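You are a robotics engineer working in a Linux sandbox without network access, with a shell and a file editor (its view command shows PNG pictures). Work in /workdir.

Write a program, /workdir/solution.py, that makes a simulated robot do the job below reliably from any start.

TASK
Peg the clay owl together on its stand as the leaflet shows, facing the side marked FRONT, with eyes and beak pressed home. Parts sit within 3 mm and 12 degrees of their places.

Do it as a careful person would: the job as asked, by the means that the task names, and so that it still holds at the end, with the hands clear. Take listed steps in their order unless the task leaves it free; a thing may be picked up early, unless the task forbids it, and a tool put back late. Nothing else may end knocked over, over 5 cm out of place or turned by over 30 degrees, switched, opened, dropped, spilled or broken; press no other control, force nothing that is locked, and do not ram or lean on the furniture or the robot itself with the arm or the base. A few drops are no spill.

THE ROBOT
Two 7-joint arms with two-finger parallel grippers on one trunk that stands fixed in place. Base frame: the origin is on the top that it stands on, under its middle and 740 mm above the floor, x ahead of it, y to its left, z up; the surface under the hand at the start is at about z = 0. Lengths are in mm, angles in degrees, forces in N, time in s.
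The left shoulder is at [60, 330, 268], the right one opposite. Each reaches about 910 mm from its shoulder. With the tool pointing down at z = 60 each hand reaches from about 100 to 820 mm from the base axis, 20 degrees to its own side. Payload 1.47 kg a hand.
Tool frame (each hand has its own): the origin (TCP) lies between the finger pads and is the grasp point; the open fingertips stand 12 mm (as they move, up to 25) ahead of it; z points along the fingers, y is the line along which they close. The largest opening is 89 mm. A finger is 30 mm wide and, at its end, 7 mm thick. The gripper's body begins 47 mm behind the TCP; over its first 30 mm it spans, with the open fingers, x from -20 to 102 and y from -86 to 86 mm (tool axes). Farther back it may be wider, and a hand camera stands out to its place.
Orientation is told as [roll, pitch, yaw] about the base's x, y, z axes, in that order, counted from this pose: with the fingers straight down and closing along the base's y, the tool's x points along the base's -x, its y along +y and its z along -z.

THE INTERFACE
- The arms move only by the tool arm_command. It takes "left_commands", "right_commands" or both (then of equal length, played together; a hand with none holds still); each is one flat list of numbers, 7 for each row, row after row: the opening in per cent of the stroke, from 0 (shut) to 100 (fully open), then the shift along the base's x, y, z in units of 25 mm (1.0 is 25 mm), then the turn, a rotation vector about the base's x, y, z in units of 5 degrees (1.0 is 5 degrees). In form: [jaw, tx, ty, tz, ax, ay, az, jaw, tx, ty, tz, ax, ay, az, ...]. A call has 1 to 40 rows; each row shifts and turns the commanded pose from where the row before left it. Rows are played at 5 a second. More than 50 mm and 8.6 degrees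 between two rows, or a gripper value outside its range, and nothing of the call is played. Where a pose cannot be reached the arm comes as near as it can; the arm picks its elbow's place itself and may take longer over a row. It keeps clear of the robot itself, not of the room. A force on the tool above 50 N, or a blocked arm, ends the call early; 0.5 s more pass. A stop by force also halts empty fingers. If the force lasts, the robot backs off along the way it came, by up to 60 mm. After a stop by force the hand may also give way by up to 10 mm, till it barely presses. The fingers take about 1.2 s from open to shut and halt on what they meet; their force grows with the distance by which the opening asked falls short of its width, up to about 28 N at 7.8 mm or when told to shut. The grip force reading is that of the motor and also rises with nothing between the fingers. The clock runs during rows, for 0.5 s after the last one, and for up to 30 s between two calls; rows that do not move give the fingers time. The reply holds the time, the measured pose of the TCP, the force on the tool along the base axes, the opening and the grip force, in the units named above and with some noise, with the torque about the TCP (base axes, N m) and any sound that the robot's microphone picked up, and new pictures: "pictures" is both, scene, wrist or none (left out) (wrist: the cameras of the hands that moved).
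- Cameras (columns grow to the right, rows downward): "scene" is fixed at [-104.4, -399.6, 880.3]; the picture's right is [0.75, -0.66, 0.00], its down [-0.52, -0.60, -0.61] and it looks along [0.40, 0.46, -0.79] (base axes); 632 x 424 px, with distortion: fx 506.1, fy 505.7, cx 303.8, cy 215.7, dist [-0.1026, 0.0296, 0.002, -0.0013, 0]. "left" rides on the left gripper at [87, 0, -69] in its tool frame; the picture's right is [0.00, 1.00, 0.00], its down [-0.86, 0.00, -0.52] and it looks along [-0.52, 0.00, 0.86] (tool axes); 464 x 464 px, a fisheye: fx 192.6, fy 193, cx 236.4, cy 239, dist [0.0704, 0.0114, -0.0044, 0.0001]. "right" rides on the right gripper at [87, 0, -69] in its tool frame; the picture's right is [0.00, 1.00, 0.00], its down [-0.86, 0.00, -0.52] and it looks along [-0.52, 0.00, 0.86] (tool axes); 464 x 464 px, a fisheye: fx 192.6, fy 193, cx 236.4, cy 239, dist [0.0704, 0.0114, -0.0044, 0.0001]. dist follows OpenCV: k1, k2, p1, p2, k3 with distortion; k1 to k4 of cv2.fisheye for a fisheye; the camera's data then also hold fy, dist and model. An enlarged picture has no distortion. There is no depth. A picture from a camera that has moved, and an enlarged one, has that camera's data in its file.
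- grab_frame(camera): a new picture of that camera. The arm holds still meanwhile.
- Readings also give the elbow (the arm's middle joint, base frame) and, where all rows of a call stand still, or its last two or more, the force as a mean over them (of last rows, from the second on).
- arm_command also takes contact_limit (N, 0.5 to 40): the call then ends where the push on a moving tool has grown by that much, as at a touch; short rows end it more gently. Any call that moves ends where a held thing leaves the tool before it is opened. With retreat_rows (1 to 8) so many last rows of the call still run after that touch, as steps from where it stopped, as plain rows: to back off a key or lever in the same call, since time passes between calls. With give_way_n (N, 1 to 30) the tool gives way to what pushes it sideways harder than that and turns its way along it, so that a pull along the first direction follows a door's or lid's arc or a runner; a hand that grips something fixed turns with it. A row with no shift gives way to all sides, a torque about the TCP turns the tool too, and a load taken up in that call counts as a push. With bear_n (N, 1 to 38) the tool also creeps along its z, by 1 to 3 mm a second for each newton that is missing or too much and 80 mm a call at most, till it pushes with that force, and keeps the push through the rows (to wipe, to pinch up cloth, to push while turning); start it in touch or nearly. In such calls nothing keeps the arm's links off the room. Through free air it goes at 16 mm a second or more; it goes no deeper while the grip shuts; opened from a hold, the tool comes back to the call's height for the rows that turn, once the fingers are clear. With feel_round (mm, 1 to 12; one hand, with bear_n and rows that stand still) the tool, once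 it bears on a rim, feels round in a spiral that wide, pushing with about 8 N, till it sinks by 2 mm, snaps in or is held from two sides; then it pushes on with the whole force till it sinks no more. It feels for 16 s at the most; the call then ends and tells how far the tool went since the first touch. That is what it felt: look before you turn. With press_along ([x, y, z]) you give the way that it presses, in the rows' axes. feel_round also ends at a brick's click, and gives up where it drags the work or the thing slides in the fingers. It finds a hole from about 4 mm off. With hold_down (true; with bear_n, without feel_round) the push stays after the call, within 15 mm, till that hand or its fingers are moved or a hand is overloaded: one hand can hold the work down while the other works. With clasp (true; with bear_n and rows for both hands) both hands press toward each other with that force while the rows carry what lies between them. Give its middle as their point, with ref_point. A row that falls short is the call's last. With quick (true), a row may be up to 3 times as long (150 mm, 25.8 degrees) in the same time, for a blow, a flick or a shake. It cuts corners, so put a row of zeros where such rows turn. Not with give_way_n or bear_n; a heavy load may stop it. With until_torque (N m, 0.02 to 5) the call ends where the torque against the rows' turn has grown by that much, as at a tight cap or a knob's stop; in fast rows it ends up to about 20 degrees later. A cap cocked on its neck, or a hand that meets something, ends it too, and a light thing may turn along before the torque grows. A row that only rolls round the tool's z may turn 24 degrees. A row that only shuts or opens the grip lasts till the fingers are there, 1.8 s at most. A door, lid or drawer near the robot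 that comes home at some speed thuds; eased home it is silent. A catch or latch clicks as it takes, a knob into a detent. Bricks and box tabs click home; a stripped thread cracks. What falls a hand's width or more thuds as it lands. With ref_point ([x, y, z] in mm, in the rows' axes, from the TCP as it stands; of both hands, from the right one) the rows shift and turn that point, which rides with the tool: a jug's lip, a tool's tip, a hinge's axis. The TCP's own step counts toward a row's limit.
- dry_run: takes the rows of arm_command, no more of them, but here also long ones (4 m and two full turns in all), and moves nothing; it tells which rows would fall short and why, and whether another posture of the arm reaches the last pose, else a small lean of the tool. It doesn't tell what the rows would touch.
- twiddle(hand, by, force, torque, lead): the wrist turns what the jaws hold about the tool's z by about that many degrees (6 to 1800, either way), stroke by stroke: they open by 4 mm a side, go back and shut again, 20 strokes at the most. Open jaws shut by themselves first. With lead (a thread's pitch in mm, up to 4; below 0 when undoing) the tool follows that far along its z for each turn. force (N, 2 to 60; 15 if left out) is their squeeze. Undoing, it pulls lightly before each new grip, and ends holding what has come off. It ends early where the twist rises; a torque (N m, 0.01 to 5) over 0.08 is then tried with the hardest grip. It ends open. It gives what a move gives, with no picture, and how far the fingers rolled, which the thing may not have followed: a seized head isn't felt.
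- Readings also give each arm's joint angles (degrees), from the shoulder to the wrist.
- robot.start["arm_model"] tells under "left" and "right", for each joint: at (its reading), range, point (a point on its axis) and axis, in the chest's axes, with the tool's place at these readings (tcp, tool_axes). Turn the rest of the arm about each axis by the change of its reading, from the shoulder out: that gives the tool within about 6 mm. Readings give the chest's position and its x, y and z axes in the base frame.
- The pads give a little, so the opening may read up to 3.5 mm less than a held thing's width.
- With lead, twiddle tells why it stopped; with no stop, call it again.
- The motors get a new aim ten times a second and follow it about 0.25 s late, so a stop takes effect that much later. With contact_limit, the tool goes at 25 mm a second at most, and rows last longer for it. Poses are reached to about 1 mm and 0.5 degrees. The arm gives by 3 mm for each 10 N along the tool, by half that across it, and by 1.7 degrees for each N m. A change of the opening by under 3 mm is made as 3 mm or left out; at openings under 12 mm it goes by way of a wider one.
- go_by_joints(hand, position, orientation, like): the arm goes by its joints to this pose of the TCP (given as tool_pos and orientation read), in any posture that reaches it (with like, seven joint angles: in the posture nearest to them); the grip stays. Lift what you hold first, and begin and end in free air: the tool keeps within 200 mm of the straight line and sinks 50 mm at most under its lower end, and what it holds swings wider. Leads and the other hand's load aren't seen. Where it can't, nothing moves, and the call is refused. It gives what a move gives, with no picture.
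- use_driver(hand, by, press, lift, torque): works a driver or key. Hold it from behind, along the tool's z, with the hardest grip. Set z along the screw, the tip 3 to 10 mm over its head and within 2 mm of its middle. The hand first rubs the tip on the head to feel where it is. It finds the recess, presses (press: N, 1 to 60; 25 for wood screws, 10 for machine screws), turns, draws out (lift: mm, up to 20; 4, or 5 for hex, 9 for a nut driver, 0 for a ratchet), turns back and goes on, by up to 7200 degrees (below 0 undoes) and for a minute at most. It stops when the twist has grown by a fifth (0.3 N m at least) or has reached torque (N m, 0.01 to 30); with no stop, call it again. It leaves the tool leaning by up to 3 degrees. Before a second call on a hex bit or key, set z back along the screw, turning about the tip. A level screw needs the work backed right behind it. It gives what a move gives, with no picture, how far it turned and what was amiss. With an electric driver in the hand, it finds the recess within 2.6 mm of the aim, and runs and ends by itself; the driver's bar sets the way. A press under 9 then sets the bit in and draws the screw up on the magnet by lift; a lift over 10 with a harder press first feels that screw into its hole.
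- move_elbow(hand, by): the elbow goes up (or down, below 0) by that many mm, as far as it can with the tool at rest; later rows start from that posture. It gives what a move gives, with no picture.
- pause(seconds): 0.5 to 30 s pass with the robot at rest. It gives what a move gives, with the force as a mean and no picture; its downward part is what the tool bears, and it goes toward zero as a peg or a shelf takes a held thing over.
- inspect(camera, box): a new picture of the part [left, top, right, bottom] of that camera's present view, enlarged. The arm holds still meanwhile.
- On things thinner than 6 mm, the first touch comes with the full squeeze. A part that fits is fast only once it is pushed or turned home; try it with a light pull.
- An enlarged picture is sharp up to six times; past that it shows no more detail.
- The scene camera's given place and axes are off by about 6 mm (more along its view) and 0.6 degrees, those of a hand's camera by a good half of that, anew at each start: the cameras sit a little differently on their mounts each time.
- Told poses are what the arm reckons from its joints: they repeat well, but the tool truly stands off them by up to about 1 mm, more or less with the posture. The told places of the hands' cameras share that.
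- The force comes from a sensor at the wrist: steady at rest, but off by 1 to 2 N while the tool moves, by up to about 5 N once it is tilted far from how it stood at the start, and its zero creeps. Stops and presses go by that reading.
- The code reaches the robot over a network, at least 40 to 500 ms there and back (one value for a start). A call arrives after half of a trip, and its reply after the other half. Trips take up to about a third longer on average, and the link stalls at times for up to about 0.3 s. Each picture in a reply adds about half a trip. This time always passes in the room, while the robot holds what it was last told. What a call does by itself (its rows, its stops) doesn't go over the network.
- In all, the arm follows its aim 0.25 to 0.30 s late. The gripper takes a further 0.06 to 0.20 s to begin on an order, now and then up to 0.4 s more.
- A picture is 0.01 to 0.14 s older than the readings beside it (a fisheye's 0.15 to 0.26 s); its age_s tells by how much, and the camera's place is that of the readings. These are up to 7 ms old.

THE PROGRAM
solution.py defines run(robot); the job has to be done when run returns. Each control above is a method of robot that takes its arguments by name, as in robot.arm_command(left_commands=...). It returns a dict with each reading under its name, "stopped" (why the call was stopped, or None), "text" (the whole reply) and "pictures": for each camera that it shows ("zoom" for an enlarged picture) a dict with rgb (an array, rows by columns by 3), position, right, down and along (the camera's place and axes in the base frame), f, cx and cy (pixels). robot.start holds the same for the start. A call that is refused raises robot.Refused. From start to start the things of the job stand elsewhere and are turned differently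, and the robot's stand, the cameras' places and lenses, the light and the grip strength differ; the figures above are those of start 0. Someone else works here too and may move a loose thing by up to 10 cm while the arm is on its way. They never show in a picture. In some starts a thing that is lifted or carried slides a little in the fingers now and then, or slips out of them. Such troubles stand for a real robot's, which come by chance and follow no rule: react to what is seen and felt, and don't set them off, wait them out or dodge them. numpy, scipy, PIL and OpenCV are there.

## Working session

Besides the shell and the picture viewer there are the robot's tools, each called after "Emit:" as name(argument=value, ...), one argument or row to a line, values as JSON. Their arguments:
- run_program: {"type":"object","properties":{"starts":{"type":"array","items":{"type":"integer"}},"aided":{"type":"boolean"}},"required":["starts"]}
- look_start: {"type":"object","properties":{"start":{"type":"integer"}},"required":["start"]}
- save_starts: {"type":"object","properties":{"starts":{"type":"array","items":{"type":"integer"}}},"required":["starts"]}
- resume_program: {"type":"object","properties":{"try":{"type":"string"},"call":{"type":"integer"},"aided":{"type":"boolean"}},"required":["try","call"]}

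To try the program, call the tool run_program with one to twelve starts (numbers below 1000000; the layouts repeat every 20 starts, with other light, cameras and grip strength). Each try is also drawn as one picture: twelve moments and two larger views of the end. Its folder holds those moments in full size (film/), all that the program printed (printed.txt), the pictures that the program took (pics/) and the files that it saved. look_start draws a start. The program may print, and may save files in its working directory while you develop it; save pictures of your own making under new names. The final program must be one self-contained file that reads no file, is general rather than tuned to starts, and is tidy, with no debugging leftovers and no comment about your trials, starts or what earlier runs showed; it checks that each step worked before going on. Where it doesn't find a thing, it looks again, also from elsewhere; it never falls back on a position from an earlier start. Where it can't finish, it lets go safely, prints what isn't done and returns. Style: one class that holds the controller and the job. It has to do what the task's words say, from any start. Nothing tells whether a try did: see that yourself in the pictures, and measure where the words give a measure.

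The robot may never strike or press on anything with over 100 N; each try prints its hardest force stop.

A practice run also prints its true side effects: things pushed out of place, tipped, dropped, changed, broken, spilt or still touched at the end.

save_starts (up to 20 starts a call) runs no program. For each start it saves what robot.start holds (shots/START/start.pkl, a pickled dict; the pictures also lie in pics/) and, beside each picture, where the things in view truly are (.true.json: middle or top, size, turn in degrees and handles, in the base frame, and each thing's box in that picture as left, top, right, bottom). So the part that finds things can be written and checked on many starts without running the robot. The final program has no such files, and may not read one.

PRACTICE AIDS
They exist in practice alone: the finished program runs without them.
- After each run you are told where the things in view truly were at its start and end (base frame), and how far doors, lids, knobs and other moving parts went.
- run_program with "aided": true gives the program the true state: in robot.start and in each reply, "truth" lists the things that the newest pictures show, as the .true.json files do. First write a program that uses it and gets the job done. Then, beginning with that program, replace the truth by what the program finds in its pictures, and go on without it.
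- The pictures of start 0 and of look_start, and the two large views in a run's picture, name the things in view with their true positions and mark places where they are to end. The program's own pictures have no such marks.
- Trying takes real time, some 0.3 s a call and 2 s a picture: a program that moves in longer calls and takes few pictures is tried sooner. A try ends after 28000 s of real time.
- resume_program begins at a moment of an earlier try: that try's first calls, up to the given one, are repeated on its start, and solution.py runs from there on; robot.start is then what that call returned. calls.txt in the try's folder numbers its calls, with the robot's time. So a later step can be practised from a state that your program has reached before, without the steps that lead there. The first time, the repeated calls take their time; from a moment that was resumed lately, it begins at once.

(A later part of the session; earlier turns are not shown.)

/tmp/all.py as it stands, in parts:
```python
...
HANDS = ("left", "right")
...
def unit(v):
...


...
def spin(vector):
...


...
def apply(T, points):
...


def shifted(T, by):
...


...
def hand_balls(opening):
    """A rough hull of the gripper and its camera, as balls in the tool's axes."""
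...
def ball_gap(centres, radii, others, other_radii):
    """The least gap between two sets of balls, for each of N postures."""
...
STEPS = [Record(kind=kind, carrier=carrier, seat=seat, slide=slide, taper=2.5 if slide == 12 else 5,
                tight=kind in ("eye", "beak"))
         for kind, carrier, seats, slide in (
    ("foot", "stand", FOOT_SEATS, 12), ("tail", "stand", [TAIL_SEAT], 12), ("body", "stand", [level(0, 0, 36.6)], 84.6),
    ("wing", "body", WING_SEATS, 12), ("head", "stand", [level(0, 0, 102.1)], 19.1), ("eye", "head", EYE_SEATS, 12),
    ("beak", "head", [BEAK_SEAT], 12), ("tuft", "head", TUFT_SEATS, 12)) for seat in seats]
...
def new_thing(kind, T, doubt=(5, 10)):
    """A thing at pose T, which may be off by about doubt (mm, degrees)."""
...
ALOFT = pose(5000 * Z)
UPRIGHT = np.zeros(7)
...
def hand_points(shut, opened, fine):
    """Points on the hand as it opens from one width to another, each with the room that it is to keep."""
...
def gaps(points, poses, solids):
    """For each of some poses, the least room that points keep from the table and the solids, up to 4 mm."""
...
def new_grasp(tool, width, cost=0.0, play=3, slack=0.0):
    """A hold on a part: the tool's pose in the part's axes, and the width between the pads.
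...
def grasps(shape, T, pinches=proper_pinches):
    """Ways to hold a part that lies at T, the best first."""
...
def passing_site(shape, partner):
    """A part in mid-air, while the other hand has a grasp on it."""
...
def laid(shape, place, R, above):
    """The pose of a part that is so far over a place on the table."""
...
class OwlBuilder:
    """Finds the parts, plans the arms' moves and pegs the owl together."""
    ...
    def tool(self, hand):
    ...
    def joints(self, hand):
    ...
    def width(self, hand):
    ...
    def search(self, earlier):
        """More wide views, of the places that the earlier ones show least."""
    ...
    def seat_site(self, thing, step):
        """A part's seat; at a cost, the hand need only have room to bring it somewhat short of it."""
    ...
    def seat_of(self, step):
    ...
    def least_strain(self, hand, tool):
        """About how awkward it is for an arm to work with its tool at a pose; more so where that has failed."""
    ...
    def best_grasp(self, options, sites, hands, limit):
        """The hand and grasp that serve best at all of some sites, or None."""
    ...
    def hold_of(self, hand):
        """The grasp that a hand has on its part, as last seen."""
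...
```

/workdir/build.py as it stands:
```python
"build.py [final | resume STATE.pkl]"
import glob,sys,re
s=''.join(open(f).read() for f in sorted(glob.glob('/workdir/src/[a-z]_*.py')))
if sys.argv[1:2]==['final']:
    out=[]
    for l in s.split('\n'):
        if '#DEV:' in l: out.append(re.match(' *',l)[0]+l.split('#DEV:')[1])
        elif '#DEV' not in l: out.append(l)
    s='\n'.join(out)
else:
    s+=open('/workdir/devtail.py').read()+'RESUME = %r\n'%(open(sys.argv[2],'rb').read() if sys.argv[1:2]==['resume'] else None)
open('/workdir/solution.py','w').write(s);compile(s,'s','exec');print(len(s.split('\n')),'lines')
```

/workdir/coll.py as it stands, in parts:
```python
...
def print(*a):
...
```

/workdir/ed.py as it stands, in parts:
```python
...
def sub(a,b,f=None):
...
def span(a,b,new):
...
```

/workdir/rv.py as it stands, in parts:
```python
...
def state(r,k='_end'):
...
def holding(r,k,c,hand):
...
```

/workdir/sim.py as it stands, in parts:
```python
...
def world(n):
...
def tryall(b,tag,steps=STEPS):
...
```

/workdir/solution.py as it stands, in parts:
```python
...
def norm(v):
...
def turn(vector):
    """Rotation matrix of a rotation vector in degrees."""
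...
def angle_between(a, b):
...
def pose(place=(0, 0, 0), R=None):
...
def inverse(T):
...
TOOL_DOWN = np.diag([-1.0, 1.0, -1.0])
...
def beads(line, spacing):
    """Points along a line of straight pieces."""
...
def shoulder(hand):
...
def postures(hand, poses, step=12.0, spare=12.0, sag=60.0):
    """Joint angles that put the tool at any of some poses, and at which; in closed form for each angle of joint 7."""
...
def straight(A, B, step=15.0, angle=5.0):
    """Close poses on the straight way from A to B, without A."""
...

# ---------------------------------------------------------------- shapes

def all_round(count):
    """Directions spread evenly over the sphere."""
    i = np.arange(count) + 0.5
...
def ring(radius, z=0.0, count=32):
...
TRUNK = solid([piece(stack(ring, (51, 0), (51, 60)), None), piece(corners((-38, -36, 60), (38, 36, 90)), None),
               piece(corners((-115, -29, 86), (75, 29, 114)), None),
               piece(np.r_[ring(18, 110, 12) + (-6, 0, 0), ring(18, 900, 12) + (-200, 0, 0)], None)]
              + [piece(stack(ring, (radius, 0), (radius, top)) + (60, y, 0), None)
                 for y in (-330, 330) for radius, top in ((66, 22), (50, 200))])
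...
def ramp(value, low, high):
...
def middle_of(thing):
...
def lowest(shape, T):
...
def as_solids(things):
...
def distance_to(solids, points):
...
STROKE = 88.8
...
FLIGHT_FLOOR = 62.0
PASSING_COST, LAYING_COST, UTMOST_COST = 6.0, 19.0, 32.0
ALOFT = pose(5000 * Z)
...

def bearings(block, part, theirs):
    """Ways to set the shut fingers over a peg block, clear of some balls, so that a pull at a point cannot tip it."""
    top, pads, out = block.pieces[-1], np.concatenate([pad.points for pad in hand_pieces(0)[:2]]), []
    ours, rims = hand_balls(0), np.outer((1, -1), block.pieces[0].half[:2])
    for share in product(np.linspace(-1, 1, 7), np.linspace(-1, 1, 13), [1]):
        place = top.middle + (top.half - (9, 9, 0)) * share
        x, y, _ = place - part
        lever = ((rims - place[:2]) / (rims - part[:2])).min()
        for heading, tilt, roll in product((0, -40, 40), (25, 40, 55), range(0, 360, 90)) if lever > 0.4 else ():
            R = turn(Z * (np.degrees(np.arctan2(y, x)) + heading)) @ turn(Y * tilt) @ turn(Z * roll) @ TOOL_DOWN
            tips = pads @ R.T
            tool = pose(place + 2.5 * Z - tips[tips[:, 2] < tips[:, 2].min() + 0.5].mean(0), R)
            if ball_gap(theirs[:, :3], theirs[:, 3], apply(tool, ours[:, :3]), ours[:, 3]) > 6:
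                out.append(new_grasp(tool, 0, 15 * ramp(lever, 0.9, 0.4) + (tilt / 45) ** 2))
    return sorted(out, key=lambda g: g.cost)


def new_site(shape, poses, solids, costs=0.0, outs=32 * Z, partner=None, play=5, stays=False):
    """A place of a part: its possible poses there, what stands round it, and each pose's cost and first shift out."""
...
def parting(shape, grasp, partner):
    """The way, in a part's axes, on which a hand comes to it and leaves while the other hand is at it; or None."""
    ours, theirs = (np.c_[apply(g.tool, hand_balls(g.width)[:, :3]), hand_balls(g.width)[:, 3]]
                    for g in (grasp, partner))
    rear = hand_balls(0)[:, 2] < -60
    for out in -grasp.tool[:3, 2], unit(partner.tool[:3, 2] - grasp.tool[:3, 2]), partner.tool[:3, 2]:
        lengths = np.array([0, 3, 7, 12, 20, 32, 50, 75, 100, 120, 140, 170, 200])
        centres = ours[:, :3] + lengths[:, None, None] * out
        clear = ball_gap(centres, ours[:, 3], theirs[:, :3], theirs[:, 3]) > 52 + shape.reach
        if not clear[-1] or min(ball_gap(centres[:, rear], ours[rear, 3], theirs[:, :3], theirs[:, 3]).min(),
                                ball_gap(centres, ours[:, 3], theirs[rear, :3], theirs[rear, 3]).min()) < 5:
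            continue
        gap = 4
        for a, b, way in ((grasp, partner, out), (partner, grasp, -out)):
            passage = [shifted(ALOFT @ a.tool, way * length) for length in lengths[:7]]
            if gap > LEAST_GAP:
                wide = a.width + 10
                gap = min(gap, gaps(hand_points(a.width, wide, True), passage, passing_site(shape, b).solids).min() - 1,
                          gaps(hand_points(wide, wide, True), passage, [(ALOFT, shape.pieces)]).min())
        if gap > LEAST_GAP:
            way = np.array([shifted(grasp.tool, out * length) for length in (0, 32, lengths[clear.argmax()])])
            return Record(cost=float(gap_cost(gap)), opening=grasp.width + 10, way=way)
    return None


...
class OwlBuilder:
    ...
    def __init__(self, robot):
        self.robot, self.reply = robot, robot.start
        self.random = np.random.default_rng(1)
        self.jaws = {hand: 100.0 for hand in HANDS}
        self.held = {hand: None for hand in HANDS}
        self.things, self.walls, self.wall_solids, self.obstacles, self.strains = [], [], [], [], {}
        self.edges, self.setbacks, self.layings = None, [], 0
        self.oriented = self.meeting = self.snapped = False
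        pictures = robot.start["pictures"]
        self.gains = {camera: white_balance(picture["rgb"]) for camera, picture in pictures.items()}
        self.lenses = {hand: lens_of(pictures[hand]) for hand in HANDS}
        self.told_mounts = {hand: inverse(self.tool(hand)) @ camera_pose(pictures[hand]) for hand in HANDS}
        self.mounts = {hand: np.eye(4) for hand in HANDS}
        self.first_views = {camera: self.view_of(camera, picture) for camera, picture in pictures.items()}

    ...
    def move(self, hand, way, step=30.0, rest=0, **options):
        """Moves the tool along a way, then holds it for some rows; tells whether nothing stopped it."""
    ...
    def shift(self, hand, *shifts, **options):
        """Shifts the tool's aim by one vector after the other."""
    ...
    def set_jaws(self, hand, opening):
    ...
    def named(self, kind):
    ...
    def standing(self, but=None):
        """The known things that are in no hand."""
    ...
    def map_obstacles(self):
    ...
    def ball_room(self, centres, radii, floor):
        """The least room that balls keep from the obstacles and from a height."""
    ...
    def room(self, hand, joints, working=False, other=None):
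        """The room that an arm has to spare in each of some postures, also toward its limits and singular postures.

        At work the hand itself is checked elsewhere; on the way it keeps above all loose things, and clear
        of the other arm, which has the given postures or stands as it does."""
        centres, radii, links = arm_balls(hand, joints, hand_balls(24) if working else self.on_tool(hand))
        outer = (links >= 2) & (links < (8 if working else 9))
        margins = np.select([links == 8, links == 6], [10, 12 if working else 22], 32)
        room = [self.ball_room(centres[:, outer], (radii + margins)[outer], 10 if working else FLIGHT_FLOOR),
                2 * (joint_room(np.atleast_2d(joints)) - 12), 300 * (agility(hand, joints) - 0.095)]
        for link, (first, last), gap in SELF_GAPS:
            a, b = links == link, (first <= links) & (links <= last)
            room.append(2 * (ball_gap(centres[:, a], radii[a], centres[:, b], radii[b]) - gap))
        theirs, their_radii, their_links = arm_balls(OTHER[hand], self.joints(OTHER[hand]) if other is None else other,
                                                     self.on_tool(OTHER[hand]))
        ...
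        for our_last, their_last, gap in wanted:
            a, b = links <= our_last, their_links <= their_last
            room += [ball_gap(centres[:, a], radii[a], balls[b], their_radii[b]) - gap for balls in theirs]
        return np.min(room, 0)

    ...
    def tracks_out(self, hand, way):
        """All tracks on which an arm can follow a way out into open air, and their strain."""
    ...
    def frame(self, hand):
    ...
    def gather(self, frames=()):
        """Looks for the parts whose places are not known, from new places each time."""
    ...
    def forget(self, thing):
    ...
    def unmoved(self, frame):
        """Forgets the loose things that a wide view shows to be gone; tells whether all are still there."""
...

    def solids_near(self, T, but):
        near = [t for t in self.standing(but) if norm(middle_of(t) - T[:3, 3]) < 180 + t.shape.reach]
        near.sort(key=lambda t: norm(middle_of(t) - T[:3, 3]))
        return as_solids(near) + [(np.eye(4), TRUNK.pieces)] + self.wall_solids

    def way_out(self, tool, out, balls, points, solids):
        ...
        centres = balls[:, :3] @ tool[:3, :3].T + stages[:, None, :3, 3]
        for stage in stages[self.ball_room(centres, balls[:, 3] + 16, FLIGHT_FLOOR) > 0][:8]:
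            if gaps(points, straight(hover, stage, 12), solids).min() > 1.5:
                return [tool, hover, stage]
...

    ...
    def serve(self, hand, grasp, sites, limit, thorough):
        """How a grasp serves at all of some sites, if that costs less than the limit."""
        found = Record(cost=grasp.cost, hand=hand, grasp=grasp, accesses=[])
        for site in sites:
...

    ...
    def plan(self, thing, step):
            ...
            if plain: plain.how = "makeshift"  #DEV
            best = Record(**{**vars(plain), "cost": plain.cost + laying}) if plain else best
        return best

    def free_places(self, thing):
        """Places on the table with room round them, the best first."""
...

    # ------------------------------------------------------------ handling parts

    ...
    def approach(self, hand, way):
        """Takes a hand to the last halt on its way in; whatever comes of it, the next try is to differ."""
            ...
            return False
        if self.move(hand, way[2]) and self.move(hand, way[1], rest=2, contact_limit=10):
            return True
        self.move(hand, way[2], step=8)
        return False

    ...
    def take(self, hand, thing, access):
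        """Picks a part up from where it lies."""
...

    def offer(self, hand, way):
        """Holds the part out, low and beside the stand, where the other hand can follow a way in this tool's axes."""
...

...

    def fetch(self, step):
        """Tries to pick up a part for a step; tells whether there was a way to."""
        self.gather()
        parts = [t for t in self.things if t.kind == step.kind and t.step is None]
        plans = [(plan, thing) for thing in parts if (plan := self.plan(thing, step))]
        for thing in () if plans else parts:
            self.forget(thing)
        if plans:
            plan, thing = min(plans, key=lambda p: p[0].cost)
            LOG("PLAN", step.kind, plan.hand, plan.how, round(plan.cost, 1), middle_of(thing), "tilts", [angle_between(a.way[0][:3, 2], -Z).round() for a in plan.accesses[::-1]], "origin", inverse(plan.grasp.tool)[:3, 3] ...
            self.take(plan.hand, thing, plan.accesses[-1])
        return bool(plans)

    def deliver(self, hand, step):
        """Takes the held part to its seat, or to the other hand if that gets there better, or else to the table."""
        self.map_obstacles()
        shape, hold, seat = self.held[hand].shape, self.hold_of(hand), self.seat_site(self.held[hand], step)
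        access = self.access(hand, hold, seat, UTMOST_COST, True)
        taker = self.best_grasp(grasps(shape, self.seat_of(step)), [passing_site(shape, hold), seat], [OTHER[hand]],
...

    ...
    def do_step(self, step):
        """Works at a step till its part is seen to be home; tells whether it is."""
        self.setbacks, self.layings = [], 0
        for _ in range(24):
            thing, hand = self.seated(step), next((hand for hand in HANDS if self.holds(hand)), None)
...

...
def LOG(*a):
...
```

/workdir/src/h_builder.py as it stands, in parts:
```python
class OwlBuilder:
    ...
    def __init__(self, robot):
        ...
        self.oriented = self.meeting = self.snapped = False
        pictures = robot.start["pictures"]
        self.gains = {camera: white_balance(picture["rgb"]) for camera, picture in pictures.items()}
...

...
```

```bash
cd /workdir; cat > /tmp/t2.py <<'EOF'
from rv import *
import cProfile,pstats
def why(shape,grasp,partner):
    ours, theirs = (np.c_[apply(g.tool, hand_balls(g.width)[:, :3]), hand_balls(g.width)[:, 3]] for g in (grasp, partner))
    rear = hand_balls(0)[:, 2] < -60
    for out in -grasp.tool[:3, 2], unit(partner.tool[:3, 2] - grasp.tool[:3, 2]), partner.tool[:3, 2]:
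        lengths = np.array([0, 3, 7, 12, 20, 32, 50, 75, 100, 120, 140, 170, 200])
        centres = ours[:, :3] + lengths[:, None, None] * out
        r=min(ball_gap(centres[:, rear], ours[rear, 3], theirs[:, :3], theirs[:, 3]).min(),ball_gap(centres, ours[:, 3], theirs[rear, :3], theirs[rear, 3]).min())
        o=[]
        for a, b, way in ((grasp, partner, out), (partner, grasp, -out)):
            passage = [shifted(ALOFT @ a.tool, way * length) for length in lengths[:7]]; wide=a.width+10
            o+=[gaps(hand_points(a.width, wide, True), passage, passing_site(shape, b).solids).min(), gaps(hand_points(wide, wide, True), passage, [(ALOFT, shape.pieces)]).min()]
        print('   rear %.1f'%r,np.array(o))
for c1,c2 in (('c586','c595'),('c768','c776')):
    b,t=holding('026.216',8,c1,'right'); step=STEPS[8]; shape=t.shape; hold=b.hold_of('right'); seat=b.seat_site(t,step)
    print('grip',t.grip[:3,3],t.grip[:3,2])
    t0=time.time()
    for h in HANDS:
        k=b.best_grasp(grasps(shape,b.seat_of(step)),[seat],[h],32); print(h,k and (k.cost,k.grasp.tool[:3,2],k.accesses[0].way[0][:3,2]),time.time()-t0)
    k=b.best_grasp(grasps(shape,b.seat_of(step)),[passing_site(shape,hold),seat],['left'],32)
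    print(k.cost,k.grasp.cost,[a.cost for a in k.accesses],k.accesses[0].way[0][:3,2],time.time()-t0)
    g=new_grasp(k.accesses[0].way[0],k.grasp.width); why(shape,g,hold)
    b,t=holding('026.216',8,c2,'right'); print('grip',t.grip[:3,3],t.grip[:3,2]); why(shape,g,b.hold_of('right'))
EOF
python3 /tmp/t2.py
```

```text
grip [-0.53  0.08 26.19] [ 0.02 -0.02  1.  ]
left (9.278195328766664, array([-0.,  1., -0.]), array([-0.04,  0.86, -0.5 ])) 1.7984123229980469
right (10.761233335808598, array([-0.,  1., -0.]), array([-0.04,  0.86, -0.5 ])) 4.450889587402344
12.1285326805377 8.761314109153348 [3.0928680842816973, 0.27435048710265575] [-0.    0.98 -0.17] 52.488561391830444
   rear 47.2 [3.62 4.   3.23 0.96]
   rear 47.2 [3.62 4.   3.23 0.96]
   rear 47.2 [3.62 4.   3.23 0.96]
grip [-0.05  0.81 25.42] [-0.    0.03  1.  ]
   rear 47.6 [2.69 4.   2.22 0.21]
   rear 47.6 [2.69 4.   2.22 0.21]
   rear 47.6 [2.69 4.   2.22 0.21]
grip [ 0.4  -0.13 26.11] [ 0.01 -0.    1.  ]
left (9.278195328766664, array([-0.,  1., -0.]), array([-0.04,  0.86, -0.5 ])) 2.067221164703369
right (10.761233335808598, array([-0.,  1., -0.]), array([-0.04,  0.86, -0.5 ])) 4.96131706237793
11.847645348395137 5.9532621064981885 [2.5694500196284733, 3.3249332222684753] [-0.  1. -0.] 61.3012957572937
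   rear 43.2 [ 2.74  4.    2.33 -1.88]
   rear 43.2 [ 2.74  4.    2.33 -0.31]
   rear 43.2 [2.74 4.   2.33 1.09]
grip [ 2.01  0.28 25.07] [ 0.02 -0.    1.  ]
   rear 42.2 [ 1.58  4.    1.16 -0.95]
   rear 42.2 [ 1.59  4.    1.16 -0.17]
   rear 42.2 [1.59 4.   1.16 0.01]
```

```bash
cd /workdir; cp -r src old/src_f; cat > /tmp/e4.py <<'EOF'
from ed import *
sub('''                wide = a.width + 10
                gap = min(gap, gaps(hand_points(a.width, wide, True), passage, passing_site(shape, b).solids).min() - 1,
                          gaps(hand_points(wide, wide, True), passage, [(ALOFT, shape.pieces)]).min())
''','''                wide, first = a.width + 10, int(a.slack > 0)
                to_hand = gaps(hand_points(a.width, wide, True), passage, passing_site(shape, b).solids).min()
                to_part = gaps(hand_points(wide, wide, True), passage[first:], [(ALOFT, shape.pieces)]).min()
                gap = min(gap, to_hand - 1 + grasp.slack, to_part + a.slack)
''')
sub('''def bearings(''','''def shoves(shape, T, way):
    """Tool poses that set the shut fingers low behind a part at T, to push it along a level way; and their costs."""
    hull, hand = apply(T, shape.hull), hand_points(0, 0, True)[:, :3]
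    middle, (bottom, top) = apply(T, shape.pieces[0].middle), np.percentile(hull[:, 2], (0, 100))
    leans = [0 * Z] + [tilt * axis for tilt in (25, 45, 60) for axis in ring(1, 0, 8)]
    for lean, roll in product(leans, range(0, 360, 90)):
        R = turn(Z * np.degrees(np.arctan2(way[1], way[0]))) @ turn(lean) @ turn(Z * roll) @ TOOL_DOWN
        points = hand @ R.T
        heights = points[:, 2] - points[:, 2].min() + max(bottom, 0) + 2.5
        tips = points[heights < max(bottom, 0) + 10]
        place = middle - (tips.min(0) + tips.max(0)) / 2
        place[2] = heights[0] - points[0, 2]
        place += way * ((hull @ way).min() - ((points[heights < top + 3] + place) @ way).max() - 4)
        yield pose(place, R), (norm(lean) / 45) ** 2 + 4 * (1 - abs(R[:, 1] @ way))


def bearings(''')
span('    def free_places(','    # ------------------------------------------------------------ handling parts','''    def openness(self, thing, places):
        """How well the hands could get at a part at some places, and the room that it would have there."""
        room = distance_to(as_solids(self.standing(thing)) + [(np.eye(4), TRUNK.pieces)], places)
        wide = self.ball_room((places + 150 * Z)[:, None], 0, -100)
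        arms = np.min([norm(places[:, :2] - shoulder(hand)[:2]) for hand in HANDS], 0)
        far = norm(places - self.named("stand").T[:3, 3])
        return np.minimum(room, 90) + np.minimum(wide, 200) / 3 + np.minimum(arms, 300) / 3 - far / 30, room

    def free_places(self, thing):
        """Places on the table with room round them, the best first."""
        places = np.array(list(product(np.arange(150, 560, 30.0), np.arange(-480, 481, 30.0), [10])))
        worth, room = self.openness(thing, places)
        order = np.argsort(self.random.uniform(0, 15, len(worth)) - worth)
        return places[order[room[order] > thing.shape.reach + 15], :2]

    def plan_shove(self, thing):
        """How to push a part that is hard to get at, past all other things, to a more open place; or None."""
        self.map_obstacles()
        shape, solids, middle = thing.shape, self.solids_near(thing.T, thing), middle_of(thing)
        load, lengths, options = np.c_[shape.hull, np.zeros(len(shape.hull))], np.arange(10, 101, 10), []
        for way in ring(1, 0, 24) @ self.named("stand").T[:3, :3].T:
            places = middle + lengths[:, None] * way
            free = gaps(load, [shifted(thing.T, place - middle + Z) for place in places], solids) > -0.6
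            free &= ((places[:, :2] > self.edges[0] + 60) & (places[:, :2] < self.edges[1] - 60)).all(1)
            gains = self.openness(thing, places)[0] - self.openness(thing, middle[None])[0] + np.minimum(lengths, 30)
            gains[~np.logical_and.accumulate(free)] = 0
            stroke = way * (lengths[gains.argmax()] + 4)
            for tool, cost in shoves(shape, thing.T, way) if gains.max() > 15 else ():
                passage = straight(tool, shifted(tool, stroke), 10) + [shifted(tool, stroke + 16 * Z)]
                if gaps(hand_points(0, 0, False), passage, solids).min() > 2:
                    options.append(new_grasp(inverse(thing.T) @ tool, 0, cost + 15 * ramp(gains.max(), 120, 15)))
                    options[-1].passage = passage
        options.sort(key=lambda g: g.cost)
        site = new_site(shape, [thing.T], solids, play=0, stays=True)
        while plan := self.best_grasp(options, [site], HANDS, 45):
            way = [plan.grasp.passage[-2]] + plan.accesses[0].way
            if (gaps(hand_points(0, 0, True), plan.grasp.passage, solids).min() > 1.5
                    and self.tracks_out(plan.hand, way)[1].min() < np.inf):
                return Record(hand=plan.hand, way=way, cost=plan.cost)
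            options = [g for g in options if g is not plan.grasp]
        return None

''')
sub('''        if self.move(hand, way[2]) and self.move(hand, way[1], rest=2, contact_limit=10):
            return True
        self.move(hand, way[2], step=8)
''','''        if self.move(hand, way[-1]) and self.move(hand, way[-2], rest=2, contact_limit=10):
            return True
        self.move(hand, way[-1], step=8)
''')
sub('''    def offer(self, hand, way):''','''    def shove(self, thing):
        """Pushes a part into the open with shut fingers; tells whether there was a way to."""
        plan = self.plan_shove(thing)
        if not plan:
            return False
        hand, (end, start, hover, stage) = plan.hand, plan.way
        LOG("  SHOVE", thing.kind, hand, round(plan.cost, 1), middle_of(thing), (end - start)[:3, 3], start[:3, 1], start[:3, 2])  #DEV
        self.set_jaws(hand, 0)
        if self.approach(hand, plan.way):
            if self.unmoved(self.frame(hand)) and self.move(hand, start, step=3, contact_limit=5):
                self.move(hand, end, step=4, contact_limit=5)
                self.shift(hand, 5 * unit((start - end)[:3, 3]), 16 * Z, step=4)
            self.move(hand, [hover, stage], step=10, rest=1)
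            self.forget(thing)
        self.set_jaws(hand, STROKE)
        return True

    def offer(self, hand, way):''')
span('    def fetch(self, step):','    def deliver(','''    def fetch(self, step):
        """Tries to pick up a part for a step, or else to get it into the open; tells whether there was a way to."""
        self.gather()
        parts = [t for t in self.things if t.kind == step.kind and t.step is None]
        plans = [(plan, thing) for thing in parts if (plan := self.plan(thing, step))]
        plan, thing = min(plans, key=lambda p: p[0].cost, default=(None, None))
        if (not plan or plan.risk > SHOVING_COST * (1 + self.shovings / 4)) and any(map(self.shove, parts)):
            self.shovings += 1
            return True
        if plan:
            LOG("PLAN", step.kind, plan.hand, plan.how, round(plan.cost, 1), middle_of(thing), "tilts", [angle_between(a.way[0][:3, 2], -Z).round() for a in plan.accesses[::-1]], "origin", inverse(plan.grasp.tool)[:3, 3], plan.grasp.width)  #DEV
            self.take(plan.hand, thing, plan.accesses[-1])
            return True
        for thing in parts:
            self.forget(thing)
        return False

''')
sub('''        found = Record(cost=grasp.cost, hand=hand, grasp=grasp, accesses=[])''','''        found = Record(cost=grasp.cost, hand=hand, grasp=grasp, accesses=[], risk=0)''')
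sub('''            best = Record(**{**vars(plain), "cost": plain.cost + laying}) if plain else best''','''            best = Record(**{**vars(plain), "cost": plain.cost + laying, "risk": plain.cost}) if plain else best''')
sub('''PASSING_COST, LAYING_COST, UTMOST_COST = 6.0, 19.0, 32.0''','''PASSING_COST, LAYING_COST, SHOVING_COST, UTMOST_COST = 6.0, 19.0, 18.0, 32.0''')
sub('''        self.edges, self.setbacks, self.layings = None, [], 0''','''        self.edges, self.setbacks, self.layings, self.shovings = None, [], 0, 0''')
sub('''        self.setbacks, self.layings = [], 0
        for _ in range(24):''','''        self.setbacks, self.layings, self.shovings = [], 0, 0
        for _ in range(24):''')
EOF
python3 /tmp/e4.py; python3 build.py final; python3 chk.py; awk 'length>120' solution.py
cat > /tmp/t3.py <<'EOF'
from rv import *
for r,k in (('026.203',5),('026.211',5),('026.219',1),('025.110',5),('026.204',5),('026.212',5)):
    b=state(r,k); step=STEPS[k]
    for t in b.things:
        if t.kind==step.kind and t.step is None:
            t0=time.time(); p=b.plan_shove(t)
            print(r,t.kind,middle_of(t),p and (p.hand,round(p.cost,1),(p.way[0]-p.way[1])[:3,3],'y',p.way[0][:3,1],'z',p.way[0][:3,2],apply(p.way[1],25*Z)),round(time.time()-t0,1))
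            b.robot.shut=lambda h:0
            if p: b.set_jaws(p.hand,0); print('   staged',b.approach(p.hand,p.way))
EOF
python3 /tmp/t3.py
```

```text
2571 lines
026.203 wing [219.38  24.7    6.62] ('left', 11.5, array([-0.06, 94.  ,  0.06]), 'y', array([-0.,  1.,  0.]), 'z', array([ 0.,  0., -1.]), array([217.23, -20.26,   1.73])) 1.5
   staged True
026.211 wing [ 91.74 214.4    6.17] ('right', 9.6, array([-100.46,  -26.89,   -0.02]), 'y', array([-0.97, -0.26,  0.  ]), 'z', array([-0.11,  0.41, -0.91]), array([132.76, 233.19,   7.39])) 1.5
   staged True
026.219 foot [  53.94 -200.2     8.66] ('left', 10.1, array([81.12, 21.82, -0.02]), 'y', array([0.97, 0.26, 0.  ]), 'z', array([ 0.11, -0.41, -0.91]), array([  29.66, -214.92,    7.46])) 1.7
   staged True
025.110 wing [398.3   90.71   8.11] ('left', 8.5, array([-38.13,  21.95,  -0.  ]), 'y', array([ 0.87, -0.5 ,  0.  ]), 'z', array([ 0.,  0., -1.]), array([439.52,  73.04,   1.85])) 1.8
   staged True
026.204 wing [501.56 123.54   8.06] ('right', 9.7, array([-21.67, -81.16,  -0.04]), 'y', array([0.26, 0.97, 0.  ]), 'z', array([ 0.,  0., -1.]), array([508.62, 154.91,   1.78])) 1.3
   staged True
026.212 wing [469.6  103.26   8.02] ('left', 13.8, array([ 0.05, 84.  ,  0.05]), 'y', array([ 0.05, -0.95, -0.3 ]), 'z', array([ 0.3 ,  0.3 , -0.91]), array([475.64,  75.63,   7.8 ])) 0.5
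   staged True
```

```bash
cd /workdir; cat > /tmp/e5.py <<'EOF'
from ed import *
sub('''        far = norm(places - self.named("stand").T[:3, 3])
        return np.minimum(room, 90) + np.minimum(wide, 200) / 3 + np.minimum(arms, 300) / 3 - far / 30, room
''','''        remote = norm(places - self.named("stand").T[:3, 3]) / 30 + np.maximum(150 - places[:, 0], 0) / 2
        return np.minimum(room, 90) + np.minimum(wide, 200) / 3 + np.minimum(arms, 300) / 3 - remote, room
''')
span('    def plan_shove(','        options.sort(key=lambda g: g.cost)\n        site','''    def slides(self, thing, solids):
        """Level shifts by which a part can slide past all other things to a more open place, and their costs."""
        shape, middle, lengths = thing.shape, middle_of(thing), np.arange(10, 101, 10)
        load, holds = np.c_[shape.hull, np.zeros(len(shape.hull))], grasps(shape, thing.T)
        for way in ring(1, 0, 24) @ self.named("stand").T[:3, :3].T:
            places = middle + lengths[:, None] * way
            free = gaps(load, [shifted(thing.T, place - middle + Z) for place in places], solids) > -0.6
            free &= ((places[:, :2] > self.edges[0] + 60) & (places[:, :2] < self.edges[1] - 60)).all(1)
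            gains = self.openness(thing, places)[0] - self.openness(thing, middle[None])[0] + np.minimum(lengths, 30)
            gains[~np.logical_and.accumulate(free)] = 0
            if gains.max() > 5:
                shift = places[gains.argmax()] - middle
                hold = self.best_grasp(holds, [new_site(shape, [shifted(thing.T, shift)], solids)], HANDS, 15)
                yield shift, 10 * ramp(gains.max(), 120, 5) + (hold.cost if hold else 20) / 2

    def plan_shove(self, thing):
        """How to push a part that is hard to get at into the open; or None."""
        self.map_obstacles()
        shape, solids, options = thing.shape, self.solids_near(thing.T, thing), []
        for shift, dislike in self.slides(thing, solids):
            stroke = shift + 4 * unit(shift)
            for tool, cost in shoves(shape, thing.T, unit(shift)):
                passage = straight(tool, shifted(tool, stroke), 10) + [shifted(tool, stroke + 16 * Z)]
                if gaps(hand_points(0, 0, False), passage, solids).min() > 2:
                    options.append(new_grasp(inverse(thing.T) @ tool, 0, cost + dislike))
                    options[-1].passage = passage
''')
sub('''    def solids_near(self, T, but):
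        near = [t for t in self.standing(but) if norm(middle_of(t) - T[:3, 3]) < 180 + t.shape.reach]''','''    def solids_near(self, T, but, within=180):
        near = [t for t in self.standing(but) if norm(middle_of(t) - T[:3, 3]) < within + t.shape.reach]''')
sub('''thing.shape, self.solids_near(thing.T, thing), []''','''thing.shape, self.solids_near(thing.T, thing, 280), []''')
EOF
python3 /tmp/e5.py; python3 build.py final; python3 chk.py; awk 'length>120' solution.py; python3 /tmp/t3.py
cat > /tmp/t4.py <<'EOF'
from sim import *
rows=[]
for n in range(20):
    b=world(n); o=[]
    for t in b.things:
        if t.shape.grips and lowest(t.shape,t.T)<2:
            d=distance_to(as_solids(x for x in b.things if x is not t)+[(np.eye(4),TRUNK.pieces)],apply(t.T,t.shape.hull)).min(); rows.append((t.kind,d,*middle_of(t)[:2]))
for k in ('body','head','foot','wing','tail','tuft','eye'):
    a=np.array([r[1:] for r in rows if r[0]==k]); print(k,len(a),'gap',np.percentile(a[:,0],(0,10,25,50)).round(),'x',np.percentile(a[:,1],(0,10,50,90,100)).round(),'y',np.percentile(a[:,2],(0,10,50,90,100)).round())
EOF
python3 /tmp/t4.py
```

```text
2580 lines
026.203 wing [219.38  24.7    6.62] ('left', 7.8, array([-0.06, 94.  ,  0.06]), 'y', array([-0.,  1.,  0.]), 'z', array([ 0.,  0., -1.]), array([217.23, -20.26,   1.73])) 5.2
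   staged True
026.211 wing [ 91.74 214.4    6.17] ('right', 9.0, array([64.  , -0.02,  0.01]), 'y', array([-1.,  0.,  0.]), 'z', array([ 0.  ,  0.42, -0.91]), array([ 46.76, 221.17,   7.38])) 18.2
   staged True
026.219 foot [  53.94 -200.2     8.66] ('left', 4.2, array([81.12, 21.82, -0.02]), 'y', array([0.97, 0.26, 0.  ]), 'z', array([ 0.11, -0.41, -0.91]), array([  29.66, -214.92,    7.46])) 13.5
   staged True
025.110 wing [398.3   90.71   8.11] ('left', 15.2, array([-38.13,  21.95,  -0.  ]), 'y', array([ 0.87, -0.5 ,  0.  ]), 'z', array([ 0.,  0., -1.]), array([439.52,  73.04,   1.85])) 2.8
   staged True
026.204 wing [501.56 123.54   8.06] ('right', 16.0, array([-21.67, -81.16,  -0.04]), 'y', array([0.26, 0.97, 0.  ]), 'z', array([ 0.,  0., -1.]), array([508.62, 154.91,   1.78])) 1.7
   staged True
026.212 wing [469.6  103.26   8.02] ('left', 18.8, array([ 0.05, 84.  ,  0.05]), 'y', array([ 0.05, -0.95, -0.3 ]), 'z', array([ 0.3 ,  0.3 , -0.91]), array([475.64,  75.63,   7.8 ])) 1.3
   staged True
body 20 gap [22. 28. 32. 38.] x [ 80. 114. 202. 330. 463.] y [-47. -18. 135. 296. 345.]
head 20 gap [18. 23. 35. 45.] x [167. 187. 231. 288. 339.] y [120. 144. 263. 344. 424.]
foot 39 gap [ 7. 17. 20. 29.] x [ 54. 172. 367. 475. 498.] y [-387. -302.  -79.  138.  174.]
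wing 40 gap [-6.  1. 11. 23.] x [ 74. 122. 300. 472. 584.] y [-275.    9.  114.  385.  497.]
tail 20 gap [ 2. 17. 38. 47.] x [ 62. 153. 232. 449. 505.] y [-409. -349. -156.   55.  188.]
tuft 40 gap [ 0. 12. 23. 29.] x [ 63. 149. 320. 474. 509.] y [-445. -311.  -64.  119.  166.]
eye 13 gap [27. 32. 33. 56.] x [143. 180. 241. 437. 447.] y [-458. -447. -371. -312. -283.]
```

```bash
cd /workdir; cat > rsim.py <<'EOF'
"random layouts, offline: rsim.py seed..."
from sim import *
RANGE={'foot':(50,500,-390,180,8),'wing':(70,560,-50,480,1),'tail':(60,505,-410,190,5),'tuft':(60,510,-445,170,3),'eye':(140,450,-460,-280,20),'body':(80,460,-50,345,20),'head':(160,340,120,425,18)}
def rworld(seed):
    b=world(seed%20); rng=np.random.default_rng(seed)
    for t in b.things:
        if t.kind in RANGE and lowest(t.shape,t.T)<2:
            x0,x1,y0,y1,g=RANGE[t.kind]; S=as_solids(x for x in b.things if x is not t)
            for _ in range(500):
                R=turn(Z*(rng.uniform(-180,180) if t.kind!='head' else rng.normal(0,15)))@t.T[:3,:3]
                p=rng.uniform((x0,y0),(x1,y1))
                if rng.random()<.5: p=(p+rng.uniform((x0,y0),(x1,y1)))/2
                T=laid(t.shape,p,R,0); P=apply(T,t.shape.skin)
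                if distance_to(S,P).min()>g and distance_to([(np.eye(4),TRUNK.pieces)],P).min()>25 and distance_to(as_solids([b.named('leaflet')]),P).min()>15 and apply(inverse(b.named('leaflet').T),P)[:,0].max()<0: t.T=T; break
    return b
def go(seed):
    b=rworld(seed); rng=np.random.default_rng(seed); ps=b.plan_shove; sh=b.shove; last=[0]; notes=[]
    def plan_shove(t): last[0]=ps(t); return last[0]
    def shove(t):
        r=sh(t)
        if r:
            T=shifted(t.T,(last[0].way[0]-last[0].way[1])[:3,3]*.93); m=apply(T,t.shape.middle); U=pose(m)@spin(Z*rng.normal(0,25))@pose(-m)@T
            t.T=U if distance_to(as_solids(b.standing(t)),apply(U,t.shape.skin)).min()>0 else T
        notes.append('%s:%s'%(t.kind,'SHOVE%.0f'%last[0].cost if r else 'NOSHOVE')); return r
    b.plan_shove=plan_shove; b.shove=shove
    tryall(b,seed); print('   ',notes,flush=True)
if __name__=='__main__':
    for s in map(int,sys.argv[1:]): go(s)
EOF
(seq 1000 1039 | xargs -P2 -I{} sh -c "python3 rsim.py {} 2>&1 | tail -4" > /tmp/r1.txt; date)
```

```text
Still running in the background as job /tmp/bash_jobs.1000/8d61c82f1757 (pid 9973).
```

```bash
cd /workdir; cat > rs.py <<'EOF'
import sys,re
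L=open(sys.argv[1]).read().split('\n'); n=0
for l in L:
    if re.match(r'\d+ \|',l):
        n+=1; p=l.split(' | '); bad=[x for x in p[1:] if re.search('NONE|FAILED|NOOFFER|NOSTAGE.*NOSTAGE|LAY.*LAY',x)]
        if bad: print(p[0],' | '.join(x[:260] for x in bad))
    elif l.strip() not in ('','[]'): print(l[:250])
print(n,'layouts')
EOF
sleep 560; python3 rs.py /tmp/r1.txt
```

```text
1003 body NOSTAGE r2/30 NOSTAGE l4/30 NOSTAGE r2/20 NOSTAGE l5/30 NOSTAGE r4/30 NOSTAGE l5/20 NOSTAGE r5/20 NOSTAGE r10/30 NOSTAGE l11/30 NOSTAGE r5/60 NOSTAGE l8/0 NOSTAGE r11/20 NOSTAGE l13/30 NOSTAGE r10/10 NOSTAGE l13/20 NOSTAGE r10/0 NOSTAGE l14/30 NOSTAGE r13
    ['foot:SHOVE20', 'foot:SHOVE16', 'tuft:SHOVE15']
    ['tuft:SHOVE15']
1017 tuft NOSTAGE l9/11 NOSTAGE l16/11 NONE@[ 162. -269.    6.] F FAILED (33s) calls 247 rows 1959
    ['tuft:NOSHOVE', 'tuft:NOSHOVE', 'tuft:NOSHOVE']
1023 tail NOSTAGE r7/42 NOSTAGE r13/42 NOSTAGE r8/38 F l4/42 >8/49 (50s)
    ['tail:SHOVE11']
1026 body NOSTAGE r2/30 NOSTAGE r3/20 NOSTAGE l4/30 NOSTAGE l6/20 NOSTAGE r6/40 r6/50 >3/49 (36s)
    ['tuft:SHOVE11']
1025 body NOSTAGE l5/30 NOSTAGE r4/50 NOSTAGE l12/40 NOSTAGE r4/50 NOSTAGE l12/30 NOSTAGE r11/50 NOSTAGE l14/20 NOSTAGE l8/40 r2/20 F LAY r3/20 >3/20 (111s)
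1033 wing NOSTAGE r2/5 NOSTAGE l4/5 r2/15 >4/80 (12s)
1032 wing NOSTAGE r3/46 NOSTAGE l4/56 NOSTAGE r4/46 NOSTAGE l8/26 NOSTAGE r8/26 NOSTAGE l11/56 NOSTAGE r11/46 NOSTAGE l12/26 NOSTAGE l15/26 NOSTAGE r14/46 NOSTAGE l16/46 NOSTAGE l19/56 NOSTAGE r18/46 NOSTAGE r18/26 NOSTAGE l23/26 NOSTAGE l23/26 F NOSTAGE r6/4 NOSTA
    ['foot:SHOVE0', 'wing:SHOVE10']
1037 foot NOSTAGE r5/61 NOSTAGE r11/61 NOSTAGE r18/61 NOSTAGE r24/61 F l1/49 >9/10 (88s)
    ['foot:SHOVE12']
40 layouts
```

```bash
cd /workdir; grep -E "^(1003|1025|1026|1032|1017) " /tmp/r1.txt | sed -E 's/(NOSTAGE [lr][0-9]+\/[0-9]+ ){3,}/NOSTAGE.. /g' | cut -c1-700; cat > /tmp/t5.py <<'EOF'
from rsim import *
import rsim
seed=int(sys.argv[1]); st=OwlBuilder.stage
def stage(s,hand,way):
    before={h:s.joints(h) for h in HANDS}
    r=st(s,hand,way)
    if not r:
        pickle.dump(dict(things=[(t.kind,t.T,None if t.step is None else [x is t.step for x in STEPS].index(True)) for t in s.things],reply={k:v for k,v in s.reply.items() if k!='pictures'},hand=hand,way=way,jaws=s.jaws,before=before),open('/tmp/ns%d.pkl'%seed,'wb')); sys.exit()
    return r
OwlBuilder.stage=stage
go(seed)
EOF
for s in 1003 1025 1026 1032; do echo $s; done | xargs -P2 -I{} python3 /tmp/t5.py {}; cat > /tmp/t6.py <<'EOF'
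from rsim import *
def ld(seed):
    d=pickle.load(open('/tmp/ns%d.pkl'%seed,'rb')); b=rworld(seed); b.things=[]
    for k,T,s in d['things']: t=new_thing(k,T); t.step=None if s is None else STEPS[s]; b.things.append(t)
    b.reply=b.robot.r=d['reply']; b.jaws=d['jaws']; b.map_obstacles(); return b,d
if __name__=='__main__':
  for seed in (1003,1025,1026,1032):
    b,d=ld(seed); h,way=d['hand'],d['way']
    print(seed,h,[w[:3,3] for w in way],way[0][:3,2],way[0][:3,0],'stand',b.named('stand').T[:3,3])
    for x in HANDS: print('  ',x,b.joints(x).round(),b.tool(x)[:3,3],b.room(x,b.joints(x)[None]),b.width(x))
    tr,s=b.tracks_out(h,way); k=s<np.inf; print('  goals',k.sum(),b.room(h,tr[-1][k]).round(),b.room(h,tr[-1][k],other=UPRIGHT).round())
EOF
python3 /tmp/t6.py
```

```text
1003 | foot l0/29 >2/9 (5s) | foot F F l4/21 F LAY l2/39 >8/0 (32s) | tail r0/2 P >1/0 (4s) | body NOSTAGE.. FAILED (205s) | wing r0/5 >1/70 (2s) | wing l0/15 >1/50 (3s) | head l2/40 >1/40 (1s) | eye l1/50 >1/47 (6s) | eye r4/40 >5/71 (5s) | beak l0/40 >4/50 (4s) | tuft r1/5 P >1/1 (7s) | tuft F r6/5 P >1/1 (18s) calls 338 rows 2564
1017 | foot r0/39 >3/0 (3s) | foot r0/12 P >1/1 (4s) | tail l1/12 P >1/0 (3s) | body r0/30 >1/29 (1s) | wing l3/5 >6/59 (8s) | wing l4/15 >2/80 (4s) | head l2/40 >1/39 (1s) | eye l1/50 >2/69 (5s) | eye l0/50 >2/68 (8s) | beak l1/50 >4/39 (5s) | tuft r1/5 P >1/1 (6s) | tuft NOSTAGE l9/11 NOSTAGE l16/11 NONE@[ 162. -269.    6.] F FAILED (33s) calls 247 rows 1959
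1026 | foot r0/39 >3/0 (3s) | foot r0/49 >10/8 (3s) | tail l2/2 F LAY l1/2 P >1/0 (17s) | body NOSTAGE.. r6/50 >3/49 (36s) | wing l2/35 >1/30 (4s) | wing r0/15 >4/80 (4s) | head r0/0 >1/0 (1s) | eye l0/30 >1/69 (10s) | eye l0/40 >2/72 (4s) | beak r0/30 >8/58 (3s) | tuft l1/5 P >1/0 (5s) | tuft F l2/5 P >1/0 (11s) calls 292 rows 2330
1025 | foot l0/15 P >3/0 (9s) | foot r0/11 F LAY l0/39 >8/0 (13s) | tail l0/2 P >1/1 (3s) | body NOSTAGE.. r2/20 F LAY r3/20 >3/20 (111s) | wing r0/35 >1/30 (2s) | wing l0/5 >1/70 (2s) | head r0/10 >1/10 (2s) | eye l0/50 >1/48 (12s) | eye l1/50 >1/67 (3s) | beak r2/30 >2/59 (18s) | tuft l1/5 NOSTAGE P P >1/0 (14s) | tuft NOSTAGE r5/5 r5/5 P >1/1 (28s) calls 344 rows 2644
1032 | foot l0/1 F LAY r0/39 >3/1 (13s) | foot F r0/39 >8/0 (10s) | tail l0/2 P >1/0 (4s) | body r0/30 >1/30 (1s) | wing l0/5 >1/69 (7s) | wing NOSTAGE.. F NOSTAGE.. r6/44 >6/29 (229s) | head l1/40 >1/40 (2s) | eye NOSTAGE r2/10 l0/30 >1/75 (35s) | eye l1/50 >1/68 (2s) | beak r0/30 >2/59 (2s) | tuft r1/5 P >1/0 (7s) | tuft r3/5 >7/90 (5s) calls 320 rows 2393
1003 right [array([176.78, 233.39,  37.62]), array([176.78, 233.39,  69.62]), array([176.78, 233.39, 124.62])] [-0.38 -0.32 -0.87] [-0.66 -0.56  0.5 ] stand [310.   0.   0.]
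   left [ 68.   6. -23. 127.   3.  48.  43.] [383.12  -0.05 135.43] [29.31] 43.0
   right [-17. -42.  -8. 127.  -5.  95. 112.] [ 280. -460.  380.] [29.94] 66.0
  goals 9 [-39. -46. -61. -73. -87. -39. -61. -73. -87.] [-16. -16. -16. -16. -16. -16. -16. -16. -16.]
1025 left [array([ 71.37, 186.83,  38.15]), array([ 71.37, 186.83,  70.15]), array([ 71.37, 186.83, 125.15])] [ 0.49  0.1  -0.87] [0.85 0.17 0.5 ] stand [310. 100.   0.]
   left [ 25.   2. -41. 114.   1.  65.  73.] [520. 460. 240.] [67.85] 66.0
   right [ 26.  10. -21.  59.   4. 112.  51.] [ 520. -260.  500.] [30.48] 43.0
  goals 8 [-33. -33. -33. -33. -33. -33. -33. -33.] [-33. -33. -33. -33. -33. -33. -33. -33.]
1026 right [array([172.19, 239.28,  37.62]), array([172.19, 239.28,  69.62]), array([172.19, 239.28, 124.62])] [ 0.18  0.47 -0.87] [0.3  0.81 0.5 ] stand [360.  50.   0.]
   left [ 63.  -5. -65. 117.  -5.  65.  90.] [520. 360. 240.] [29.49] 88.8
   right [  4. -26.  -8. 139.  -4.  66.  88.] [ 400. -360.  240.] [40.53] 66.0
  goals 35 [-6. -6. -6. -6. -6. -6. -6. -6. -6. -6. -6. -6. -6. -6. -6. -6. -6. -6. -6. -6. -6. -6. -6. -6. -6. -6. -6. -6. -6. -6. -6. -6. -6. -6. -6.] [-28. -28. -28. -28. -28. -28. -28. -28. -28. -28. -28. -28. -28. -28. -28. -28. -66. -65. -62. -58. -60. -61. -60. -28. -28. -34. -43. -53. -28. -61. -60. -28. -34. -43. -53.]
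1032 right [array([124.53, 208.69,  31.92]), array([124.53, 208.69,  63.92]), array([124.53, 208.69, 143.92])] [-0.7  -0.18 -0.69] [-0.67 -0.18  0.72] stand [360. 100.   0.]
   left [ 39. -15. -45. 156.  67.  69.  38.] [360.44 151.73 186.48] [22.64] 45.0
   right [  19.   10.  -13.   59.    2.  112. -128.] [ 520. -260.  500.] [32.66] 47.00000000000001
  goals 10 [-24. -24. -24. -24. -24. -24. -24. -24. -24. -24.] [-45. -45. -45. -45. -45. -45. -45. -45. -45. -45.]
```

```bash
cd /workdir; cat > /tmp/e6.py <<'EOF'
from ed import *
sub('''            a, b = links <= our_last, their_links <= their_last
''','''            a, b = (2 <= links) & (links <= our_last), their_links <= their_last
''')
sub('''        for stage in stages[self.ball_room(centres, balls[:, 3] + 16, FLIGHT_FLOOR) > 0][:8]:
''','''        room = np.minimum(self.ball_room(centres, balls[:, 3], FLIGHT_FLOOR) - 16, pillar_gap(centres, balls[:, 3]) - 45)
        for stage in stages[room > 0][:8]:
''')
sub('''

# ---------------------------------------------------------------- shapes
''','''

def pillar_gap(centres, radii):
    """The least gap between a set of balls and the pillars under the shoulders, for each of N postures."""
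    pillars = np.concatenate([beads([shoulder(hand) * (1, 1, 0), shoulder(hand)], 40) for hand in HANDS])
    return ball_gap(centres, radii, pillars, 48)


# ---------------------------------------------------------------- shapes
''')
sub('''        room = np.minimum(self.ball_room(centres, balls[:, 3], FLIGHT_FLOOR) - 16, pillar_gap(centres, balls[:, 3]) - 45)
        for stage in stages[room > 0][:8]:
''','''        free = (self.ball_room(centres, balls[:, 3] + 16, FLIGHT_FLOOR) > 0) & (pillar_gap(centres, balls[:, 3]) > 45)
        for stage in stages[free][:8]:
''')
EOF
python3 /tmp/e6.py; python3 build.py final; python3 chk.py;  awk 'length>120' solution.py; printf '%s\n' 1003 1025 1026 1032 1017 1037 | timeout 570 xargs -P2 -I{} sh -c "python3 rsim.py {} 2>&1 | tail -4" > /tmp/r2.txt; python3 rs.py /tmp/r2.txt
```

```text
2587 lines
    ['tuft:SHOVE16']
    ['tuft:SHOVE11']
    ['foot:SHOVE0']
    ['tuft:NOSHOVE']
1037 foot NOSTAGE r5/61 NOSTAGE r11/61 NOSTAGE r18/61 NOSTAGE r24/61 F l1/49 >9/10 (94s)
    ['foot:SHOVE12']
6 layouts
```

```bash
cd /workdir; cat > /tmp/t7.py <<'EOF'
from rsim import *
b=rworld(1017); b.map_obstacles()
t=min((t for t in b.things if t.kind=='tuft'),key=lambda t:norm(middle_of(t)-[162,-269,6]))
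b.things=[x for x in b.things if not x.shape.grips or x is t]; b.map_obstacles()
print(b.named('low block').T[:3,3],apply(inverse(b.named('low block').T),middle_of(t)))
S=b.solids_near(t.T,t,280); site=new_site(t.shape,[t.T],S,play=0,stays=True)
for shift,c in b.slides(t,S):
    n=0;ok=[]
    for tool,cost in shoves(t.shape,t.T,unit(shift)):
        passage=straight(tool,shifted(tool,shift),10)
        if gaps(hand_points(0,0,False),passage,S).min()>2:
            n+=1; ok.append(min(b.least_strain(h,tool) for h in HANDS))
    print(shift,round(c,1),n,np.sort(ok)[:4])
p=b.plan_shove(t); print(p and p.cost)
EOF
python3 /tmp/t7.py; grep -B1 NOSHOVE /tmp/r2.txt | cut -c1-600; python3 /tmp/t5.py 1037; sed -i 's/for seed in (1003,1025,1026,1032)/for seed in map(int,sys.argv[1:])/' /tmp/t6.py; python3 /tmp/t6.py 1037
```

```text
[ 220. -182.    0.] [-65.43 -81.65   6.07]
[2.59 9.66 0.  ] 19.6 22 [inf inf inf inf]
[ 0. 60.  0.] 17.0 16 [inf inf inf inf]
[-25.88  96.59   0.  ] 7.3 15 [3.69 3.96  inf  inf]
[-50.   86.6   0. ] 8.2 2 [2.62 3.46]
[-70.71  70.71   0.  ] 10.7 1 [1.65]
[-25.98  15.     0.  ] 16.7 0 []
[-28.98   7.76   0.  ] 17.7 0 []
[-20.   0.   0.] 18.1 0 []
[-19.32  -5.18   0.  ] 18.4 0 []
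[-17.32 -10.     0.  ] 18.4 0 []
[-14.14 -14.14   0.  ] 18.1 2 [2.21  inf]
[-15.   -25.98   0.  ] 17.9 6 [0.92 1.2  1.47 2.17]
[ -7.76 -28.98   0.  ] 17.6 20 [0.2  0.28 0.3  0.36]
[  -0. -100.    0.] 16.9 10 [0.6  0.68 0.88 0.88]
[ 25.88 -96.59   0.  ] 10.4 10 [1.25 1.25 1.61 1.61]
[ 50.  -86.6   0. ] 7.5 4 [2.57 3.37  inf  inf]
None
1017 | foot r0/39 >3/0 (3s) | foot r0/12 P >1/1 (4s) | tail l1/12 P >1/0 (4s) | body r0/30 >1/29 (1s) | wing l3/5 >6/59 (8s) | wing l4/15 >2/80 (4s) | head l2/40 >1/39 (1s) | eye l1/50 >2/69 (6s) | eye l0/50 >2/68 (9s) | beak l1/50 >4/39 (5s) | tuft r1/5 P >1/0 (6s) | tuft l9/11 F LAY r3/5 P >2/1 (37s) calls 294 rows 2346
    ['tuft:NOSHOVE']
1037 right [array([  79.82, -192.84,   26.87]), array([  79.82, -192.84,   58.87]), array([  79.82, -192.84,  113.87])] [ 0.82 -0.31 -0.48] [ 0.45 -0.17  0.87] stand [260.  50.   0.]
   left [   6.  -14.  -21.   84.   -5.  109. -106.] [400. 460. 500.] [68.91] 88.8
   right [ 32. -19. -26.  88.  -9. 110. -85.] [ 400. -360.  500.] [8.4] 30.0
  goals 4 [8. 8. 8. 8.] [8. 8. 8. 8.]
```

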